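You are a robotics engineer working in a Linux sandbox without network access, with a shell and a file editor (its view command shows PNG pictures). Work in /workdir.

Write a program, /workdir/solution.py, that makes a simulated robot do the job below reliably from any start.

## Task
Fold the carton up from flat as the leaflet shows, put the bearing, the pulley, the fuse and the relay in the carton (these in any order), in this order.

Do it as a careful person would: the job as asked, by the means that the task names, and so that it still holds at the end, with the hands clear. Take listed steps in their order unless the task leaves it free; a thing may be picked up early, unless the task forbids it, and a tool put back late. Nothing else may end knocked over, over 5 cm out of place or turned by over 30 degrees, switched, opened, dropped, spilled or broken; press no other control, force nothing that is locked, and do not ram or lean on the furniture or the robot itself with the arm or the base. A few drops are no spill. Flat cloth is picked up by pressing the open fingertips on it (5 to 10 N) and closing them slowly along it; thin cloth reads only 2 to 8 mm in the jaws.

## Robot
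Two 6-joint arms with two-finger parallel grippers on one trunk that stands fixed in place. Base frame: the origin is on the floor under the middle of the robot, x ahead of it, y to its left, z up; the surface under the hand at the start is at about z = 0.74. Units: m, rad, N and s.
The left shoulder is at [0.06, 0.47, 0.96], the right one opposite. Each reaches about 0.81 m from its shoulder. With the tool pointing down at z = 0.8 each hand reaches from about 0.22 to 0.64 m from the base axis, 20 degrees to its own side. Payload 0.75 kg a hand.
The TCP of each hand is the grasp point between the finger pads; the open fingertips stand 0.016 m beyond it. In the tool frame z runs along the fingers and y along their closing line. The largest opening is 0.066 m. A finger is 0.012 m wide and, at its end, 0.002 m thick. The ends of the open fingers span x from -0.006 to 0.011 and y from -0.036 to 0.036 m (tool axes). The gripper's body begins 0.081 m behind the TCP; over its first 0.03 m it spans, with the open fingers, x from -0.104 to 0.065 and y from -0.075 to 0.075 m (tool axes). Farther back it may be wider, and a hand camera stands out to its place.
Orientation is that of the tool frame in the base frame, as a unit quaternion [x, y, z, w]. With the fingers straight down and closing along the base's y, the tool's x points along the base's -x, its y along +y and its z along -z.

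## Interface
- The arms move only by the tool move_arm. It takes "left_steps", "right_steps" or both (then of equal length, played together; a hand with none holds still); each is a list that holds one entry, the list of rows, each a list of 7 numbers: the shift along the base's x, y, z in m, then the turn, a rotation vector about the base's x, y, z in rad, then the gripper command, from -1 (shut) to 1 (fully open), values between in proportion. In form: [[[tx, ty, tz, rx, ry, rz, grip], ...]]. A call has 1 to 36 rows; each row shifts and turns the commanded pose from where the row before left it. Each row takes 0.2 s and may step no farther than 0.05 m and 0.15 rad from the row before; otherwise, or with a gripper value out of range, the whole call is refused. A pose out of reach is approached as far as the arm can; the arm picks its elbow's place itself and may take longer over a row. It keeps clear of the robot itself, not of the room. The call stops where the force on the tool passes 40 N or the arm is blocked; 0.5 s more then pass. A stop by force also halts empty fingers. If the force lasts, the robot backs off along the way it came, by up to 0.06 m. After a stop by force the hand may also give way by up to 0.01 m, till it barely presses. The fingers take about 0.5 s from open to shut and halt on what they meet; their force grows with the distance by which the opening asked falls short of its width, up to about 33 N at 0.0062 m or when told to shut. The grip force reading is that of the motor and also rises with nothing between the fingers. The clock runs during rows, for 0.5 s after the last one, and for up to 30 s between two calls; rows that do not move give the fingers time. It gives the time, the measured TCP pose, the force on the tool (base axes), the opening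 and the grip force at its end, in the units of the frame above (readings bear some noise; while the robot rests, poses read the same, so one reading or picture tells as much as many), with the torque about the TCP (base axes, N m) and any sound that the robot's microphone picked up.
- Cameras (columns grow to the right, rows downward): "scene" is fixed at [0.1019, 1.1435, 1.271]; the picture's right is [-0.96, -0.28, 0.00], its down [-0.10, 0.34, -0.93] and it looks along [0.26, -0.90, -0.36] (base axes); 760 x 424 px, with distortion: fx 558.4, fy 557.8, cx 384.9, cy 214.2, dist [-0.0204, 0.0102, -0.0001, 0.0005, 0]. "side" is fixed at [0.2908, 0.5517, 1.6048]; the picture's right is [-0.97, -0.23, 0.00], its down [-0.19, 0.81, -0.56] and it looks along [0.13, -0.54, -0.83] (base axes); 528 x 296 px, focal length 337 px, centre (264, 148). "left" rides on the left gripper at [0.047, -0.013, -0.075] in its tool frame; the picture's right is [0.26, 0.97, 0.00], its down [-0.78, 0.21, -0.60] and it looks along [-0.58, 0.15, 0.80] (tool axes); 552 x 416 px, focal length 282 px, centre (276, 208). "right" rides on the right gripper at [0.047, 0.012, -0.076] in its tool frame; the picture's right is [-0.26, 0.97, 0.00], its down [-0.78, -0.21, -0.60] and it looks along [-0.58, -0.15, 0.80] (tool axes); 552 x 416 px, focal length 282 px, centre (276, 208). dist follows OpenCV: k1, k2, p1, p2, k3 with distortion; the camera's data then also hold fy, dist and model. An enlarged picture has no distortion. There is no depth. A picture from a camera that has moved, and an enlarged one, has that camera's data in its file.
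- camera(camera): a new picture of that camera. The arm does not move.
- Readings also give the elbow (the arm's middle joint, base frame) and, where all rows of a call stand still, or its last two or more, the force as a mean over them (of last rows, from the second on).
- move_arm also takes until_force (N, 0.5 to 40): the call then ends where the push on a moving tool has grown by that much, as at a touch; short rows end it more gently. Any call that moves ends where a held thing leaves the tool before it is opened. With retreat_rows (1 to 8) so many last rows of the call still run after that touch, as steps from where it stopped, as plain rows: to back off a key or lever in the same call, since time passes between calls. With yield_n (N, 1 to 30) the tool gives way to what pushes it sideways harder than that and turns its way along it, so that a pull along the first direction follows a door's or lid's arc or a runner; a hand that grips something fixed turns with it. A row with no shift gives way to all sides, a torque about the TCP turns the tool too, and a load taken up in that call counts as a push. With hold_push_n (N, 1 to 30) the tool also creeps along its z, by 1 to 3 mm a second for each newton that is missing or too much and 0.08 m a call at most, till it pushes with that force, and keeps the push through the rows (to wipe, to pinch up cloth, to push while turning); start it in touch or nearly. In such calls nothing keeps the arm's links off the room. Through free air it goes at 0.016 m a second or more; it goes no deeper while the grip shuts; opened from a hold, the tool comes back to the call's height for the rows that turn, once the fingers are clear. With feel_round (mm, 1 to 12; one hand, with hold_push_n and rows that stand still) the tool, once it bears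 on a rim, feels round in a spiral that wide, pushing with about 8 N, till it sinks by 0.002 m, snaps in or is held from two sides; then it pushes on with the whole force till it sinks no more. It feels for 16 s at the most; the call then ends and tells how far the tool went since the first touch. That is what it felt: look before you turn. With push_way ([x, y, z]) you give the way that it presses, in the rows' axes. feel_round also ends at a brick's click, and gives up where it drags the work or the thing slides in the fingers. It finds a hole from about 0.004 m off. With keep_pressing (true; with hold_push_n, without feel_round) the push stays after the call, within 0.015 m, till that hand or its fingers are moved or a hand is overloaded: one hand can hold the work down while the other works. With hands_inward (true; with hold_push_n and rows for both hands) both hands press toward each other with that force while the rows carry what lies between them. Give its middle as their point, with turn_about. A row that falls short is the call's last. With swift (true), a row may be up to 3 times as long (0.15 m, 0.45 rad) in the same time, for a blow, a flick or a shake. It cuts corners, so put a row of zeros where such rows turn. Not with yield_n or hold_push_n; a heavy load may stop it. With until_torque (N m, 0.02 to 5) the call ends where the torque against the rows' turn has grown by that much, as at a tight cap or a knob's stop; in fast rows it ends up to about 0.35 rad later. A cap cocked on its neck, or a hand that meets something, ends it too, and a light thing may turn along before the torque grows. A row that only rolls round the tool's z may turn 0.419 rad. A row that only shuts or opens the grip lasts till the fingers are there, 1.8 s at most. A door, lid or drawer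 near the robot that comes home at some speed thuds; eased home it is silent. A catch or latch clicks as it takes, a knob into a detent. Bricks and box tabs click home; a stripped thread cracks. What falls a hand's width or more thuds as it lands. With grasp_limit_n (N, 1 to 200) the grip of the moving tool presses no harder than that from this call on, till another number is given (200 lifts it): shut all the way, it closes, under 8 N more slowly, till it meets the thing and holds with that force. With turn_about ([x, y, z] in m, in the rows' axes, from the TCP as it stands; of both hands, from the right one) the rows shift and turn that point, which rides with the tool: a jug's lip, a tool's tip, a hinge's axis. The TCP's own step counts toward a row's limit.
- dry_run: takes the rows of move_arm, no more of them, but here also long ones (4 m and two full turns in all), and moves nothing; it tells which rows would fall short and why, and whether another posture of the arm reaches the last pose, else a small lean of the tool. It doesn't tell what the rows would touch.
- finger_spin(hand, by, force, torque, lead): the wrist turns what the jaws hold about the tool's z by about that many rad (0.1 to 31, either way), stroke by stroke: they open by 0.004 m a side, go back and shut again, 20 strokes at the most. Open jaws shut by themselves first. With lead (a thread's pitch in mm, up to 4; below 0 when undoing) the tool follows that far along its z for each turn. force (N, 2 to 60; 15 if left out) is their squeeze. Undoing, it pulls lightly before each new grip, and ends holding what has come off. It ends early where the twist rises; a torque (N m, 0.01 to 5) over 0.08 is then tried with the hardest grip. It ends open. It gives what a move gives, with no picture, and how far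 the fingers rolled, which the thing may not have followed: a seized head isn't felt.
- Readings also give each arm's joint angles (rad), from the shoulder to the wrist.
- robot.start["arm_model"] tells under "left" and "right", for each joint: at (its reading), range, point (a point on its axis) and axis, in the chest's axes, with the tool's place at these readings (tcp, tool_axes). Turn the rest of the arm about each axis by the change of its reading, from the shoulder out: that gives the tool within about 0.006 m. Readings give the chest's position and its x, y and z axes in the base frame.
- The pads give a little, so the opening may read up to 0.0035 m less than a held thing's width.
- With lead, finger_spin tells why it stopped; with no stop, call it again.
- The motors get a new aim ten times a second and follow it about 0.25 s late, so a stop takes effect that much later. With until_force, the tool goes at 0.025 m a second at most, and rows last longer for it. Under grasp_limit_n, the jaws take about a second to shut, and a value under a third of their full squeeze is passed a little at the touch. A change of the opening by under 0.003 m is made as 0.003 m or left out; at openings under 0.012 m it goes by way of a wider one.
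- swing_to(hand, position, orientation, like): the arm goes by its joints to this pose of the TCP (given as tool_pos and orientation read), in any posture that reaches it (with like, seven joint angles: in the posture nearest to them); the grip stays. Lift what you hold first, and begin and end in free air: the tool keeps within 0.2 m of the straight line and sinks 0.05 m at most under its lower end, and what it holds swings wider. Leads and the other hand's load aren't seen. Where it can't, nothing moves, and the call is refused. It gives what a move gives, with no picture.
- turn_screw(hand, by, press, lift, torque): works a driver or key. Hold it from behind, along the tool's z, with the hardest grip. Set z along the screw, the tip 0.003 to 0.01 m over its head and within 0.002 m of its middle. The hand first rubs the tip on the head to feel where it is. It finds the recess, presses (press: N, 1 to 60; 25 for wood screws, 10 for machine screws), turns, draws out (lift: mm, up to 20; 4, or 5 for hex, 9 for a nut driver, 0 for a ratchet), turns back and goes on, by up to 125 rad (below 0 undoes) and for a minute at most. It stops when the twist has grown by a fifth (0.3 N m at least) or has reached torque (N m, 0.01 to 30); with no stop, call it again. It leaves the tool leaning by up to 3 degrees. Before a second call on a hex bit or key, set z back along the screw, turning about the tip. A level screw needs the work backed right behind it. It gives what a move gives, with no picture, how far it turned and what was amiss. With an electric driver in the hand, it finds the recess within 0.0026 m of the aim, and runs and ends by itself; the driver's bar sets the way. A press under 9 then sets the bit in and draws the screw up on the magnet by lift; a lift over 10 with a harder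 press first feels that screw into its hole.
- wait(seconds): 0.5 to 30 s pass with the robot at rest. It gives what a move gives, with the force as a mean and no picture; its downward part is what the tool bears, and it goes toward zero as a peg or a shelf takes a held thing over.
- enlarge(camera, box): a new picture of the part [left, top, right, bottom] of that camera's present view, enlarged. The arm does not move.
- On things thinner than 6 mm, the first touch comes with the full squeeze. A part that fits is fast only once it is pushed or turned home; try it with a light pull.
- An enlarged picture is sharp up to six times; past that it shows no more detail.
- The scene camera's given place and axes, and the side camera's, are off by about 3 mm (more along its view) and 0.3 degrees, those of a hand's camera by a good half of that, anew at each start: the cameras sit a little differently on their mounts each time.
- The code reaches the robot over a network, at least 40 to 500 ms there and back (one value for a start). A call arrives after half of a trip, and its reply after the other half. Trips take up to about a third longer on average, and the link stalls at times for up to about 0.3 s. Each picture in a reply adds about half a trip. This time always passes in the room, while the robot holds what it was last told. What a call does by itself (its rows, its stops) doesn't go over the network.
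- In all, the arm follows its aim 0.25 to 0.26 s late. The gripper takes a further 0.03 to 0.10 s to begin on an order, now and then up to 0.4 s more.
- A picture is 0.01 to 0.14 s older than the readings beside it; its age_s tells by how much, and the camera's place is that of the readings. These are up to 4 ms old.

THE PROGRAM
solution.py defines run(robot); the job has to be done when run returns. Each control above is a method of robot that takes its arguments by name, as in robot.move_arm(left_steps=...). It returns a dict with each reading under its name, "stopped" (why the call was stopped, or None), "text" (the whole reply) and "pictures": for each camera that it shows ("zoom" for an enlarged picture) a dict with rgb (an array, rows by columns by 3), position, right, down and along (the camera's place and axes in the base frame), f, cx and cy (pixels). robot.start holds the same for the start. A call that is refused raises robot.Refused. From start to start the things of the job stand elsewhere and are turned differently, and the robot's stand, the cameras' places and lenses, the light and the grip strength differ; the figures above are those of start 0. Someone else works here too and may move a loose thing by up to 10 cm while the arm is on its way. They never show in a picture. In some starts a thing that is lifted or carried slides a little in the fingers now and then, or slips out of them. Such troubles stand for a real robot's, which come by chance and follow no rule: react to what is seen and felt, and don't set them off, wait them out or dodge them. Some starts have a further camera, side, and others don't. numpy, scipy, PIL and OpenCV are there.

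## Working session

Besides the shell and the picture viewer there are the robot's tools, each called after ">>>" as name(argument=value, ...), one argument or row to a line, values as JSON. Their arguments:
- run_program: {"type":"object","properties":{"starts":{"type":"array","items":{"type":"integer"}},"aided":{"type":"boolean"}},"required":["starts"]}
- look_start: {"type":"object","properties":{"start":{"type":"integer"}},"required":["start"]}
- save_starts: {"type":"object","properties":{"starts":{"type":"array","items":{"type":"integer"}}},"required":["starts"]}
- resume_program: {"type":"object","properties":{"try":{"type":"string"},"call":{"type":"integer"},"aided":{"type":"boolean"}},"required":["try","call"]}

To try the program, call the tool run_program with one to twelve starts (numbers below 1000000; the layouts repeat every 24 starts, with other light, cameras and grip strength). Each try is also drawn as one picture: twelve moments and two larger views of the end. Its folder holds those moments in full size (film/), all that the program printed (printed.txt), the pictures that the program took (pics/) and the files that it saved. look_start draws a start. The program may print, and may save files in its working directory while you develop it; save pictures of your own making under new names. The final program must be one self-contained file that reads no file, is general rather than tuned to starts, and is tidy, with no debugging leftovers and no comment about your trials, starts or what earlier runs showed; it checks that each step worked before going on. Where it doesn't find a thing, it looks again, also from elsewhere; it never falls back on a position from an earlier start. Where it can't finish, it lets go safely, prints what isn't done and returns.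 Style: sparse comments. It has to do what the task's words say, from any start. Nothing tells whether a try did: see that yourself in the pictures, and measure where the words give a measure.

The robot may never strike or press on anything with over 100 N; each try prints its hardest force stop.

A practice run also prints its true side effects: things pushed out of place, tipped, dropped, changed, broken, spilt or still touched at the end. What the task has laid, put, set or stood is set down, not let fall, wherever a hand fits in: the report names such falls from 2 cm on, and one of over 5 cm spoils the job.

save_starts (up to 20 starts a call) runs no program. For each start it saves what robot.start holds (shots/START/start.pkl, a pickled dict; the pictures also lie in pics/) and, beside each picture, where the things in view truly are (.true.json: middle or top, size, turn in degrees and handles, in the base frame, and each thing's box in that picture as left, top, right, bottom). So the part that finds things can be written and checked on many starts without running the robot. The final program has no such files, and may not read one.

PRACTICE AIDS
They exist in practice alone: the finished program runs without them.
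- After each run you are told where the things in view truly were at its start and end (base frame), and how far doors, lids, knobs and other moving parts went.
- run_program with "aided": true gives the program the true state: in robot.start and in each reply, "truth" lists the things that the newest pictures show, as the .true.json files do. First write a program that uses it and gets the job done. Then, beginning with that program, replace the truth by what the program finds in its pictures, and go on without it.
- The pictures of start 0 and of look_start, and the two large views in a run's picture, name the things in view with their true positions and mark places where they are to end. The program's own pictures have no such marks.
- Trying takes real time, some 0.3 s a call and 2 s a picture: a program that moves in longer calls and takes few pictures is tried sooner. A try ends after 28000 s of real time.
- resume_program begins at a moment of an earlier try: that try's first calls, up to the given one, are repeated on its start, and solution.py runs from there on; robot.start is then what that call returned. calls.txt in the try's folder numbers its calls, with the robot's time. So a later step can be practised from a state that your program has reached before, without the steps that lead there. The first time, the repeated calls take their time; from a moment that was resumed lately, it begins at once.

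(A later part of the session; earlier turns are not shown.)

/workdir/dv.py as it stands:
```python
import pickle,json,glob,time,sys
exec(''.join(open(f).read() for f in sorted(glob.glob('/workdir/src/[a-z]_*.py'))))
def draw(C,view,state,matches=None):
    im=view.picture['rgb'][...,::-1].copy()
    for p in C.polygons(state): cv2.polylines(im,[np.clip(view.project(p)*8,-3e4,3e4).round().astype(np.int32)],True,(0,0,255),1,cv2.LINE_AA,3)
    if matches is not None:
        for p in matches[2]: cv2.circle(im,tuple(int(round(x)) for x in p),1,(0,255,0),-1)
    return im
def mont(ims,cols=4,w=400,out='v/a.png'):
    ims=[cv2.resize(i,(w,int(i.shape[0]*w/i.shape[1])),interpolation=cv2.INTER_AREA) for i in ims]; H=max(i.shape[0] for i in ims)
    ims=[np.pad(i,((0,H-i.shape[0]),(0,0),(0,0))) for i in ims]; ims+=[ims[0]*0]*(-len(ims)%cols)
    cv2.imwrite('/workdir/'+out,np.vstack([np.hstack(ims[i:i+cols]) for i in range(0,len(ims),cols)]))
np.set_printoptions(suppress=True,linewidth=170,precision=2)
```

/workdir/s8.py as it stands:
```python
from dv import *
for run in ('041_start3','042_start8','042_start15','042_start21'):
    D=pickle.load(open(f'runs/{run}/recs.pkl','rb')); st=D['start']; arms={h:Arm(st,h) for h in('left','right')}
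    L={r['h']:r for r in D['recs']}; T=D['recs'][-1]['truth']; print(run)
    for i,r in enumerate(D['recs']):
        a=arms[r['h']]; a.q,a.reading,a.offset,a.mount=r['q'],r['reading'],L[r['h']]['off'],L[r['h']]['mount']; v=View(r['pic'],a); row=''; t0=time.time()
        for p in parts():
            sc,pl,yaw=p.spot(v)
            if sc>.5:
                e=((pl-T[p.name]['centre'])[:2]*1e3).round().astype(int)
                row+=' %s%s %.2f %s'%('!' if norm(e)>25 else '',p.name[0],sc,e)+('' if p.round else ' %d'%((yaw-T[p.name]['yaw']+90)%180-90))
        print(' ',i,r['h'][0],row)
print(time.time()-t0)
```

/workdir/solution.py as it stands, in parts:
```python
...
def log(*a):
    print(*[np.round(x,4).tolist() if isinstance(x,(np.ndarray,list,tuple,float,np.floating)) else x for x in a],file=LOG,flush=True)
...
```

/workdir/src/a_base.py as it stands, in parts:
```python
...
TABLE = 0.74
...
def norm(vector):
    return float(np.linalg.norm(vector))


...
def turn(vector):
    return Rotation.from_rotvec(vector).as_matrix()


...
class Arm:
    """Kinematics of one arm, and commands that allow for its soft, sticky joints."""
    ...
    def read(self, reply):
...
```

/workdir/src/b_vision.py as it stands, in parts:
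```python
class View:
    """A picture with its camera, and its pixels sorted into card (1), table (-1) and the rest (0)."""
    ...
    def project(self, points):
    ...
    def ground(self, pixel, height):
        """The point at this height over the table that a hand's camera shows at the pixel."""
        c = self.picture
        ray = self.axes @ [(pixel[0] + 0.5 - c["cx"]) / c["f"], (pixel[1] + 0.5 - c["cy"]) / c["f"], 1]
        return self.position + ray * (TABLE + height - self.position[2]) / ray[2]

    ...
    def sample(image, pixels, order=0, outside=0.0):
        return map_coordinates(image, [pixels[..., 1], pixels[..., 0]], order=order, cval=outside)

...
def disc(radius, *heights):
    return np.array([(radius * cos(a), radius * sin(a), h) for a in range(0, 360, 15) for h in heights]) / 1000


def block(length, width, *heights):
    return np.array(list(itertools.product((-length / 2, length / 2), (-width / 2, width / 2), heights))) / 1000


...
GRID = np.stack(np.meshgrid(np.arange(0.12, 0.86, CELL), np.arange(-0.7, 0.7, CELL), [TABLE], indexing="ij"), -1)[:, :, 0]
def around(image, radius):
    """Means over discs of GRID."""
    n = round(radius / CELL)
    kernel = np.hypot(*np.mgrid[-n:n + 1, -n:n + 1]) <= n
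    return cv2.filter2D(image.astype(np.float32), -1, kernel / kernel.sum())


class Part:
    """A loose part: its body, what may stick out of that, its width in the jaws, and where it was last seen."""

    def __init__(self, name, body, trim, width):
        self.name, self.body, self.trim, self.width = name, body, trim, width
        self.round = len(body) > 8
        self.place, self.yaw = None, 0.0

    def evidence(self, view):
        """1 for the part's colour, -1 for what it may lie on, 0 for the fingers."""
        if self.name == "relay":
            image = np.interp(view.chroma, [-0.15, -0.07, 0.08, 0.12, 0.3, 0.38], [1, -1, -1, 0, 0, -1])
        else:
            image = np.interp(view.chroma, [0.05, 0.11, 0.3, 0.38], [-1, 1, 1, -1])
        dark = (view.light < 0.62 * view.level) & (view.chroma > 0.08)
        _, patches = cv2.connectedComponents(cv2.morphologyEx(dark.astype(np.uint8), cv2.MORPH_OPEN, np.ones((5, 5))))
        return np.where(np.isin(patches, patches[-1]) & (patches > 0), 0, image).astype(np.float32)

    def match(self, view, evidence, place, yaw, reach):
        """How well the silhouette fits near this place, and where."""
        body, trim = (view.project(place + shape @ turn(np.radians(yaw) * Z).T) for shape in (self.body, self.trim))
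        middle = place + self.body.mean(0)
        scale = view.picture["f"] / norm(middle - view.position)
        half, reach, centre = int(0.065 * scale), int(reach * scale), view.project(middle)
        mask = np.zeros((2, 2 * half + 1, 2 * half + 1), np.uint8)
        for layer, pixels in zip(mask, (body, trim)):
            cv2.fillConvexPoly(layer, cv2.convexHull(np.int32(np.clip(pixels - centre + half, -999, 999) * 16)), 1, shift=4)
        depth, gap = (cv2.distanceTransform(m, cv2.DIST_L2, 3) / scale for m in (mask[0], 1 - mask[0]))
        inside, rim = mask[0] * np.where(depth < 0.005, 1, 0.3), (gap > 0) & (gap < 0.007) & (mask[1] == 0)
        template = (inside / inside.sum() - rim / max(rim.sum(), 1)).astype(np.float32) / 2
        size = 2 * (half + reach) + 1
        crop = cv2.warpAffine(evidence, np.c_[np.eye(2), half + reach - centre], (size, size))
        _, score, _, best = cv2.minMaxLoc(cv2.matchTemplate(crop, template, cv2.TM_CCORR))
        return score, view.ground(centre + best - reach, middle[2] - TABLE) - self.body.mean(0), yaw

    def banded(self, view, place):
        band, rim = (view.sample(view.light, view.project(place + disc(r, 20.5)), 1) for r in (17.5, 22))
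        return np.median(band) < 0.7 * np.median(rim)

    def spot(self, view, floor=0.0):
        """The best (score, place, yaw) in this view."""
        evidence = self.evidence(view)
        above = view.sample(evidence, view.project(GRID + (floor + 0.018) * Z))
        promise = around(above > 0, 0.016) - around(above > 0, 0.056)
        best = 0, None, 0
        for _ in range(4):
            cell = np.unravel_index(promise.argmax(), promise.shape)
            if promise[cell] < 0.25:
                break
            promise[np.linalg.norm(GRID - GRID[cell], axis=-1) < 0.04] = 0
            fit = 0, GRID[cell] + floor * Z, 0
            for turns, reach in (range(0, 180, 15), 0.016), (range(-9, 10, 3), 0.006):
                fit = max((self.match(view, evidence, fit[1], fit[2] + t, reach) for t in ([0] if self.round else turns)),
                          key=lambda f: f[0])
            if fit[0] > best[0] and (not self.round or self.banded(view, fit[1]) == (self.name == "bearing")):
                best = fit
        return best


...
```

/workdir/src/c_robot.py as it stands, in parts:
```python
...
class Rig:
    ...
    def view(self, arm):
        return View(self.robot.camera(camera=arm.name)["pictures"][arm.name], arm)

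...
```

View /workdir/v/a.png

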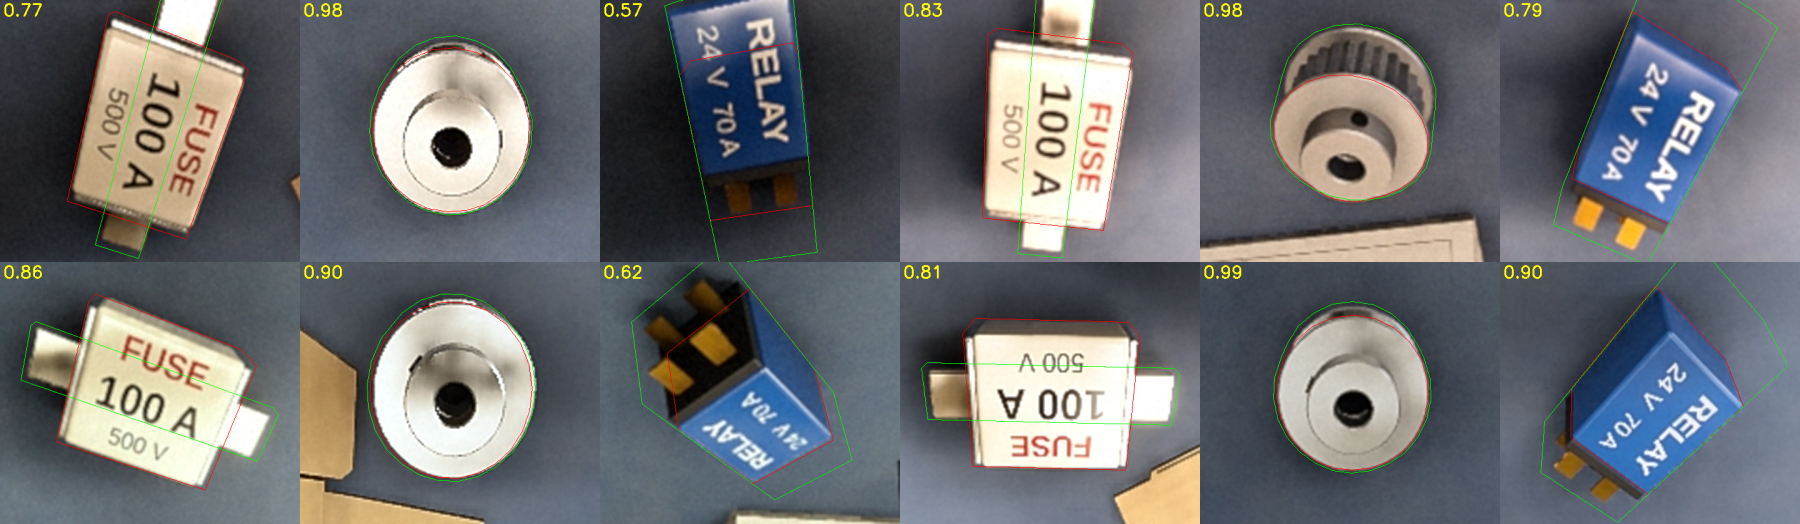

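```bash
cd /workdir && python3 - <<'E'
s=open('src/b_vision.py').read()
s=s[:s.index("class Part:")]+'''class Part:
    """A loose part: its body, what may stick out of that, its width in the jaws, and where it was last seen."""

    def __init__(self, name, body, trim, width):
        self.name, self.body, self.trim, self.width = name, body, trim, width
        self.round = len(body) > 8
        self.place, self.yaw, self.packed = None, 0.0, False

    def match(self, view, evidence, place, yaw, reach):
        """How well the silhouette fits near this place, and where."""
        body, trim = (view.project(place + shape @ turn(np.radians(yaw) * Z).T) for shape in (self.body, self.trim))
        middle = place + self.body.mean(0)
        scale = view.picture["f"] / norm(middle - view.position)
        half, reach, centre = int(0.065 * scale), int(reach * scale), view.project(middle)
        mask = np.zeros((2, 2 * half + 1, 2 * half + 1), np.uint8)
        for layer, pixels in zip(mask, (body, trim)):
            cv2.fillConvexPoly(layer, cv2.convexHull(np.int32(np.clip(pixels - centre + half, -999, 999) * 16)), 1, shift=4)
        depth, gap = (cv2.distanceTransform(m, cv2.DIST_L2, 3) for m in (mask[0], 1 - mask[0]))
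        inside = mask[0] * np.where(depth < 0.005 * scale, 1, 0.3)
        rim = (gap > 1.5) & (gap < 1.5 + 0.006 * scale) & (mask[1] == 0)
        template = (inside / inside.sum() - rim / max(rim.sum(), 1)).astype(np.float32) / 2
        size = 2 * (half + reach) + 1
        crop = cv2.warpAffine(evidence, np.c_[np.eye(2), half + reach - centre], (size, size))
        _, score, _, best = cv2.minMaxLoc(cv2.matchTemplate(crop, template, cv2.TM_CCORR))
        return score, view.ground(centre + best - reach, middle[2] - TABLE) - self.body.mean(0), yaw

    def fit(self, view, evidence, place):
        best = 0, place, 0
        for turns, reach in (range(0, 180, 15), 0.016), (range(-9, 10, 3), 0.006):
            best = max((self.match(view, evidence, best[1], best[2] + t, reach) for t in ([0] if self.round else turns)),
                       key=lambda fit: fit[0])
        band, rim = (np.median(view.sample(view.light, view.project(best[1] + disc(r, 20.5)), 1)) for r in (17.5, 22))
        mistaken = self.round and (band < 0.7 * rim) != (self.name == "bearing")
        return best[0] - 0.3 * mistaken, *best[1:]


def parts():
    return [Part("bearing", disc(23.5, 20.5), disc(24.5, 0, 20), 0.047),
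            Part("pulley", np.r_[disc(25, 20), disc(14, 31)], disc(26, 0, 20), 0.05),
            Part("fuse", block(50, 40, 0, 29), block(82, 17, 10, 19), 0.04),
            Part("relay", block(43, 34, 0, 32), block(76, 34, 0, 32), 0.034)]


def spot_parts(view, parts):
    """{part: (score, place, yaw)} for those that this view of a hand's camera shows."""
    dark = cv2.morphologyEx(np.uint8((view.light < 0.62 * view.level) & (view.chroma > 0.08)), cv2.MORPH_OPEN, np.ones((5, 5)))
    patches = cv2.connectedComponents(dark)[1]
    clear = ~(np.isin(patches, patches[-1]) & (patches > 0))
    blue = np.interp(view.chroma, [-0.14, -0.07, 0.08, 0.12, 0.3, 0.38], [1, -1, -1, 0.2, 0.2, -0.7])
    pale = np.interp(view.chroma, [0.06, 0.12, 0.3, 0.38], [-1, 1, 1, -1])
    found = {}
    for evidence, colour in (np.float32(blue * clear), "blue"), (np.float32(pale * clear), "pale"):
        above = view.sample(evidence, view.project(GRID + 0.018 * Z)) > 0.3
        promise = around(above, 0.016) - around(above, 0.056)
        for _ in range(6):
            cell = np.unravel_index(promise.argmax(), promise.shape)
            if promise[cell] < 0.25:
                break
            promise[np.linalg.norm(GRID - GRID[cell], axis=-1) < 0.04] = 0
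            fits = {p: p.fit(view, evidence, GRID[cell]) for p in parts if (p.name == "relay") == (colour == "blue")}
            part = max(fits, key=lambda p: fits[p][0])
            if fits[part][0] > found.get(part, [0.66])[0] and norm(fits[part][1] - view.position) < 0.55:
                found[part] = fits[part]
    return found
'''
open('src/b_vision.py','w').write(s)
s=open('s8.py').read()
s=s.replace("""        for p in parts():
            sc,pl,yaw=p.spot(v)
            if sc>.5:""","""        for p,(sc,pl,yaw) in spot_parts(v,parts()).items():
            if sc>.5:""")
open('s8.py','w').write(s)
E
python3 s8.py | grep -v '[lr] $'
cat > s10.py <<'E'
from dv import *
for s in range(24):
    st=pickle.load(open(f'shots/{s}/start.pkl','rb')); T={}; row=''
    for f in glob.glob(f'shots/{s}/pics/*.true.json'): T.update({t['name']:t for t in json.load(open(f))['things']})
    for h in('left','right'):
        v=View(st['pictures'][h],Arm(st,h))
        for p,(sc,pl,yaw) in spot_parts(v,parts()).items():
            e=((pl-T[p.name]['centre'])[:2]*1e3).round().astype(int); row+=' %s%s %.2f'%('!' if norm(e)>45 else '',p.name[0],sc)
    print(s,row,end=' |')
E
python3 s10.py
```

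```text
041_start3
  3 r  r 0.91 [-16  -3] -2 !p 0.85 [ 115 -654]
  13 r  p 0.92 [  1 -10]
  14 l  b 0.89 [ 4 -4]
  15 r  r 0.89 [-15  -2] -2 f 0.85 [-6 -3] -1
  16 l  p 0.97 [ 2 -5]
042_start8
  2 l  p 0.99 [-9 -2]
  3 r  r 0.77 [-6  4] 3
  5 r  r 0.67 [-17   4] 3
  9 r  p 0.82 [-12  -6]
  11 r  p 0.91 [-11  -3]
  12 l  r 0.88 [-16   5] 6
  14 l  b 0.92 [-7 -3]
  15 r  f 0.86 [-6  0] 1
  16 l  p 0.98 [-7 -2]
  17 r  r 0.83 [-14   3] 0
042_start15
  2 l  b 0.85 [-8 -1]
  4 l  p 0.66 [-6 -2]
  7 r  r 0.70 [-3  9] 2
  12 l  !p 0.90 [  31 -570]
  13 r  p 0.79 [ -8 -12]
  14 l  b 0.90 [-6 -3]
  15 r  f 0.92 [-5  3] 1
  16 l  p 0.91 [-7 -1]
  17 r  r 0.67 [ 1 13] -1
042_start21
  0 l  b 0.84 [ 8 -2] p 0.94 [ 6 -3]
  3 r  r 0.93 [-3  3] -2
  5 r  f 0.66 [2 0] -1
  13 r  p 0.82 [ 6 -8]
  14 l  p 0.81 [ 7 -2] b 0.90 [ 8 -2]
  15 r  f 0.85 [2 0] -1
  16 l  p 0.98 [ 7 -3]
  17 r  r 0.92 [-4  4] 1
0.5326757431030273
0  p 0.95 r 0.70 f 0.78 |1  b 0.74 |2  p 0.80 f 0.87 |3  p 0.98 b 0.92 |4  f 0.88 |5  p 0.90 |6  !p 0.74 f 0.86 |7  b 0.67 r 0.82 f 0.92 |8  p 0.97 !r 0.83 !f 0.76 |9  p 0.72 |10  p 0.84 b 0.88 f 0.87 |11  |12  p 0.97 b 0.83 |13  p 0.97 |14  p 0.92 r 0.85 !p 0.81 |15  p 0.81 b 0.92 |16  p 0.94 r 0.83 f 0.89 |17  p 0.80 b 0.81 f 0.82 |18  b 0.92 p 0.98 f 0.88 |19  p 0.97 b 0.84 r 0.92 !p 0.90 |20  !p 0.67 |21  p 0.90 f 0.83 |22  b 0.82 p 0.90 r 0.93 f 0.88 |23  b 0.96 p 0.94 f 0.67 !p 0.66 |
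```

```bash
cd /workdir && sed -n '/^def run/,$p' runs/035_start4/solution.py; python3 - <<'P'
import re
t=open('runs/035_start4/log.txt').read(); t=re.sub(r'\n {5,}',' || ',t).replace(', ',' '); t=re.sub(r' c=\[.*','',t); print(t[:9000])
P
```

```text
def run(robot):
    b=setup(robot); b.cam('side')
    try:
        handle('right',1); handle('right',-1)
        hold('left',-.03,0,side('left',25),1,10,.39); park('left')
        overfold('left',1,-.08)
        hold('left',-.03,-.02,side('left',25),0,10,.425); park('left')
        overfold('right',-1,-.04)
        hold('left',-.03,0,side('left',25),0,10,.40); park('left')
        ears('left'); ears('right'); view()
        log('CALL',b.n); hold('left',-.04,0,side('left',20),0,18)
        curl('right'); park('right'); right_up('right',1); right_up('right',-1); b.go(right=[tip(P(.27,0,.11),endwise('right',12),0)]); end('right')
        hold('right',.04,0,side('right',20),0,18); curl('left'); end('left')
    finally: b.save()
touch left [-99.0 103.2 7.6] [-11.5 8.0 7.9]
hold l err [2.8 -0.4 -0.1] F [11 -8 10] ||
reach 0.544
touch right [192.3 97.2 1.3] [-13.1 -7.0 7.7]
push aim [186 100 0] at [184 98 0] [-12 -14 2] [14] 
ear aim [171 100 44] at [172 98 39] [1 -7 -2] [25] rbe=33
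under aim [166 105 7] at [169 106 7] [-8 -4 5] [26] rbe=16
0.0021
roll r err [-0.2 -0.5 1.1] F [2 -1 4] || bw=58 rbe=47
flat aim [171 91 3] at [169 91 6] [-8 -4 5] [] bw=20
rel aim [161 76 100] at [161 75 98] [1 0 -5] [] bw=20 rbe=8
touch left [-98.2 -99.3 7.3] [-4.0 6.6 16.7]
hold l err [0.4 -1.1 0.0] F [5 -9 7] || bw=20 rbe=8
reach 0.4
touch right [190.8 -99.8 0.4] [0.1 -1.6 11.7]
push aim [186 -100 0] at [188 -100 0] [-4 -14 5] [11] bw=20 rbe=8
ear aim [171 -100 44] at [172 -99 44] [-1 -9 -1] [27] bw=20 rbe=8 rfe=39
under aim [166 -105 7] at [167 -106 6] [-4 -2 4] [27] bw=20 rbe=8 rfe=19
0.0019
roll r err [2.4 -1.6 1.7] F [-7 -3 6] || bw=20 fw=42 rbe=8 rfe=46
flat aim [171 -91 1] at [171 -91 3] [1 0 8] [] bw=20 fw=14 rbe=8
rel aim [161 -81 100] at [161 -82 100] [1 0 -6] [] bw=20 fw=14 rbe=8 rfe=9
touch left [-27.7 2.0 8.5] [-7.3 9.8 11.6]
hold l err [1.3 -0.8 0.0] F [8 -8 5] || bw=20 fw=14 rbe=8 rfe=9
reach 0.501
drag l err [1.5 2.9 -0.3] F [-5 8 18] || bw=20 fw=14 rbe=8 rfe=9
touch right [-71.3 -35.4 3.4] [-3.6 -5.8 3.6]
hold r err [-0.2 1.1 -0.5] F [-3 -4 17] || bw=20 fw=14 rbe=8 rfe=9
reach 0.533
down aim [-80 144 4] at [-78 141 4] [-9 6 3] [16] bw=20 fw=14 rbe=8 rfe=9
reach 0.528
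push30 aim [-80 124 13] at [-80 121 12] [13 -5 -8] [10] bw=32 fw=14 rbe=9 rfe=10
push45 aim [-80 116 26] at [-81 112 23] [15 -4 -8] [25] bw=46 fw=14 rbe=9 rfe=10
push60 aim [-80 104 37] at [-81 101 30] [16 -6 -9] [24] bw=60 fw=14 rbe=9 rfe=10
push80 aim [-80 86 45] at [-82 83 38] [17 -6 -9] [26] bw=80 fw=14 rbe=9 rfe=10
push100 aim [-80 71 47] at [-83 72 43] [17 -5 -8] [22] bw=95 fw=14 rbe=9 rfe=10
push115 aim [-80 59 44] at [-84 64 43] [17 -5 -8] [13] bw=104 fw=14 rbe=9 rfe=10
push130 aim [-80 49 38] at [-84 58 40] [17 -4 -6] [23] bw=113 fw=14 rbe=9 rfe=10 row=-3
push142 aim [-80 41 32] at [-84 44 31] [7 3 11] [21] bw=136 fw=14 rfe=10
push152 aim [-80 36 26] at [-83 41 26] [5 4 20] [20] bw=143 fw=14 lbe=-16 rbe=-16 rfe=10
push160 aim [-80 33 20] at [-83 39 23] [4 6 24] [25] bw=148 fw=14 lbe=-29 rbe=-30 rfe=10
push166 aim [-80 31 15] at [-83 37 19] [0 8 23] [14] bw=154 fw=14 lbe=-52 rbe=-52 rfe=10
off aim [-80 100 100] at [-83 102 98] [1 0 -6] [9] bw=84 fw=14 lbe=-28 rbe=-30 rfe=10
touch left [-27.7 -16.4 8.1] [-4.9 5.7 11.1]
hold l err [2.5 0.0 0.2] F [8 -8 2] || bw=83 fw=14 lbe=-28 rbe=-30 rfe=10
reach 0.467
drag l err [-5.6 -4.7 -0.0] F [-5 2 15] || bw=83 fw=14 lbe=-28 rbe=-30 rfe=10
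touch left [-46.4 37.1 8.5] [-8.0 8.4 11.2]
hold l err [1.1 -1.3 -0.2] F [8 -8 8] || bw=83 fw=14 lbe=-28 rbe=-30 rfe=10
reach 0.497
down aim [-40 -144 4] at [-40 -144 4] [-3 -6 4] [12] bw=83 fw=14 lbe=-28 rbe=-30 rfe=10
reach 0.442
push30 aim [-40 -125 19] at [-44 -125 22] [-5 3 -9] [10] bw=83 fw=34 lbe=-28 rbe=-30 rfe=10
push45 aim [-40 -116 30] at [-42 -118 31] [-5 2 -7] [22] bw=83 fw=43 lbe=-28 rbe=-30 rfe=10
push60 aim [-40 -105 39] at [-43 -107 41] [-6 2 -4] [15] bw=83 fw=57 lbe=-28 rbe=-30 rfe=10
push80 aim [-40 -86 45] at [-39 -82 46] [-10 -7 1] [16] bw=83 fw=84 lbe=-28 rbe=-30 rfe=10
push100 aim [-40 -71 47] at [-38 -69 46] [-12 -8 4] [13] bw=83 fw=99 lbe=-28 rbe=-30 rfe=10
push115 aim [-40 -59 44] at [-38 -57 44] [-11 -10 4] [14] bw=83 fw=112 lbe=-28 rbe=-30 rfe=10 row=-3
push130 aim [-40 -49 38] at [-38 -47 38] [-9 -9 5] [24] bw=83 fw=126 lbe=-28 rbe=-30
push142 aim [-40 -41 32] at [-37 -46 25] [-10 -10 11] [25] bw=83 fw=137 lbe=-28 lfe=-4 rbe=-30 rfe=-3
push152 aim [-40 -36 26] at [-37 -42 21] [-11 -14 21] [25] bw=83 fw=144 lbe=-28 lfe=-16 rbe=-30 rfe=-17
push160 aim [-40 -33 20] at [-37 -39 16] [-15 -18 24] [28] bw=83 fw=152 lbe=-28 lfe=-43 rbe=-30 rfe=-43
push166 aim [-40 -31 15] at [-37 -36 10] [-15 -19 24] [26] bw=83 fw=161 lbe=-28 lfe=-77 rbe=-30 rfe=-77
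off aim [-40 -100 100] at [-42 -102 100] [-1 1 -6] [26] bw=83 fw=86 lbe=-28 lfe=-37 rbe=-30 rfe=-37
touch left [-27.0 1.1 8.4] [-7.5 7.8 10.0]
hold l err [0.2 -1.0 -0.1] F [8 -8 4] || bw=83 fw=85 lbe=-28 lfe=-37 rbe=-30 rfe=-37
reach 0.487
drag l err [0.5 1.7 -0.3] F [-3 2 5] || bw=83 fw=85 lbe=-28 lfe=-37 rbe=-30 rfe=-37
touch right [59.4 -0.9 4.0] [-3.0 -3.2 9.4]
hold r err [-0.7 0.4 -0.3] F [-4 -3 18] || bw=83 fw=85 lbe=-28 lfe=-37 rbe=-30 rfe=-37
reach 0.494
ear150 aim [-66 -59 34] at [-66 -57 36] [0 1 4] [18] bw=83 fw=84 lbe=-28 lfe=162 rbe=-30 rfe=-37
off aim [-144 -35 120] at [-144 -35 121] [0 0 -6] [18] bw=83 fw=83 lbe=-28 lfe=83 rbe=-30 rfe=-37
ear150 aim [-66 60 34] at [-66 60 35] [-10 8 3] [18] bw=82 fw=83 lbe=164 lfe=83 rbe=-30 rfe=-37
off aim [-144 37 120] at [-144 37 118] [0 -1 -7] [18] bw=82 fw=83 lbe=84 lfe=83 rbe=-30 rfe=-37
touch left [-60.1 2.3 7.6] [-5.6 6.1 14.5]
hold l err [2.3 0.4 -0.0] F [-4 4 19] || bw=82 fw=83 lbe=84 lfe=83 rbe=-30 rfe=-37
reach 0.472
ear150 aim [66 -60 34] at [66 -58 36] [8 7 -3] [12] bw=82 fw=86 lbe=84 lfe=83 rbe=-30 rfe=162
off aim [144 -36 120] at [144 -36 121] [1 1 -6] [8] bw=82 fw=81 lbe=84 lfe=83 rbe=-30 rfe=83
ear150 aim [66 61 35] at [66 60 34] [-10 -9 2] [9] bw=79 fw=81 lbe=84 lfe=83 rbe=163 rfe=83
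off aim [144 37 120] at [142 36 118] [1 2 -5] [22] bw=76 fw=81 lbe=84 lfe=83 rbe=84 rfe=83
CALL 146
touch left [-37.4 1.6 8.0] [-6.6 7.4 10.2]
hold l err [0.4 -0.3 -0.1] F [7 -10 10] || bw=76 fw=81 lbe=84 lfe=83 rbe=83 rfe=82
reach 0.485
touch right [241.3 -0.6 1.0] [-2.3 -1.8 10.1]
push aim [238 0 0] at [238 0 0] [-11 -15 9] [9] bw=76 fw=81 lbe=84 lfe=83 rbe=83 rfe=82
flap aim [234 0 27] at [233 0 26] [0 -8 -5] [15] bw=76 fw=81 lbe=84 lfe=83 rbe=83 rfe=82 riw=8 row=5 rwt=9
flap aim [228 0 39] at [230 0 36] [2 -6 -5] [18] bw=76 fw=81 lbe=84 lfe=83 rbe=83 rfe=82 riw=11 row=7 rwt=12
flap aim [217 0 52] at [221 0 46] [1 -6 -4] [14] bw=76 fw=81 lbe=84 lfe=83 rbe=83 rfe=82 riw=15 row=6 rwt=24
flap aim [206 0 58] at [209 -2 52] [1 -4 -3] [14] bw=76 fw=81 lbe=84 lfe=83 rbe=83 rfe=82 riw=14 row=7 rwt=36
off aim [258 0 38] at [257 1 37] [1 0 4] [12] bw=76 fw=81 lbe=84 lfe=83 rbe=83 rfe=82 rwt=13
re aim [85 76 42] at [87 79 42] [15 10 -4] [13] bw=92 fw=81 lbe=84 lfe=83 rbe=83 rfe=82 rwt=13
re off aim [85 100 110] at [86 99 105] [2 2 -5] [13] bw=84 fw=81 lbe=84 lfe=83 rbe=83 rfe=82 rwt=13
re aim [85 -76 42] at [85 -79 43] [-13 -12 10] [11] bw=84 fw=92 lbe=84 lfe=83 rbe=83 rfe=82 rwt=13
re off aim [85 -100 110] at [85 -100 109] [0 1 -5] [13] bw=84 fw=86 lbe=84 lfe=83 rbe=83 rfe=82 rwt=13
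under r err [-0.9 0.8 0.2] F [-6 -3 3] || bw=84 fw=86 lbe=84 lfe=83 rbe=83 rfe=82 rwt=13
up r err [-1.2 -0.4 -1.2] F [-2 -2 -6] || bw=84 fw=86 lbe=84 lfe=83 rbe=83 rfe=82 riw=14 row=17 rwt=38
raise r err [-3.2 2.7 1.8] F [-8 -8 1] || bw=83 fw=84 lbe=84 lfe=83 rbe=87 rfe=87 riw=12 row=73 rwt=46
curl r err [-3.0 6.6 2.9] F [-4 -4 4] || bw=83 fw=84 lbe=84 lfe=83 rbe=88 rfe=88 riw=14 row=79 rwt=57
flat r err [-2.7 5.0 8.4] F [-3 -3 19] || bw=83 fw=84 lbe=84 lfe=83 rbe=88 rfe=88 riw=10 row=78 rwt=74
over r err [-3.3 11.6 24.1] F [-15 -13 30] || bw=83 fw=84 lbe=84 lfe=83 rbe=94 rfe=92 riw=6 row=91 rwt=70
STOP stopped in row 2 (right hand): the force on the tool passed its limit at 40 N (the reading
down r err [0.0 0.0 0.0] F [4 4 5] || bw=83 fw=84 lbe=84 lfe=83 rbe=113 rfe=119 riw=5 row=93 rwt=70
home r err [-0.2 24.3 37.9] F [0 6 18] || bw=87 fw=87 lbe=83 lfe=82 rbe=93 rfe=92 riw=11 row=90 rwt=99
squeeze r err [1.7 21.4 35.9] F [-10 -6 26] || bw=87 fw=87 lbe=83 lfe=82 rbe=91 rfe=90 riw=17 row=90 rwt=100
0.0
open r err [-1.3 29.3 37.3] F [-2 7 25] || bw=87 fw=87 lbe=83 lfe=82 rbe=90 rfe=90 riw=20 row=90 rwt=101
touch right [37.8 -0.6 4.7] [0.4 1.6 3.0]
hold r err [-1.8 0.4 -0.7] F [6 7 9] || bw=84 fw=86 lbe=83 lfe=82 rbe=83 rfe=84 riw=7 row=49 rwt=56
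reach 0.504
touch left [-244.3 4.6 3.4] [3.0 -1.5 4.0]
push aim [-238 0 0] at [-237 -3 1] [0 5 -7] [14] bw=84 fw=86 lbe=83 lfe=82 rbe=83 rfe=84 riw=7 row=49 rwt=56
flap aim [-234 0 27] at [-221 -2 33] [0 -1 -6] [9] bw=84 fw=86 lbe=83 lfe=82 rbe=83 rfe=84 riw=7 row=48 rwt=56
flap aim [-228 0 39] at [-218 -3 41] [0 -1 -7] [10] bw=84 fw=86 lbe=83 lfe=82 rbe=83 rfe=84 riw=7 row=48 rwt=56
flap aim [-217 0 52] at [-210 -3 51] [0 0 -7] [11] bw=84 fw=86 lbe=83 lfe=82 rbe=83 rfe=84 riw=7 row=48 rwt=56
flap aim [-206 0 58] at [-204 -3 55] [-6 4 0] [13] bw=84 fw=86 lbe=83 lfe=82 rbe=83 rfe=84 riw=7 row=48 rwt=56
off aim [-258 0 38] at [-259 5 42] [2 -1 4] [11] bw=84 fw=86 lbe=83 lfe=82 rbe=83 rfe=84 riw=7 row=48 rwt=56
under l err [3.5 1.0 3.8] F [-5 3 3] || bw=84 fw=86 lbe=83 lfe=82 rbe=83 rfe=84 riw=7 row=48 rwt=56
up l err [3.9 -2.3 2.5] F [1 -1 -6] || bw=84 fw=86 lbe=83 lfe=82 rbe=83 rfe=84 riw=7 row=48 rwt=56
raise l err [4.7 -2.5 1.6] F [-7 5 0] || bw=84 fw=86 lbe=83 lfe=82 rbe=83 rfe=84 riw=7 row=48 rwt=56
curl l err [5.1 -2.6 1.6] F [-5 4 2] || bw=84 fw=86 lbe=83 lfe=82 rbe=83 rfe=84 riw=7 row=48 rwt=56
flat l err [5.0 0.5 -0.3] F [-5 4 2] || bw=84 fw=86 lbe=83 lfe=82 rbe=83 rfe=84 riw=7 row
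```

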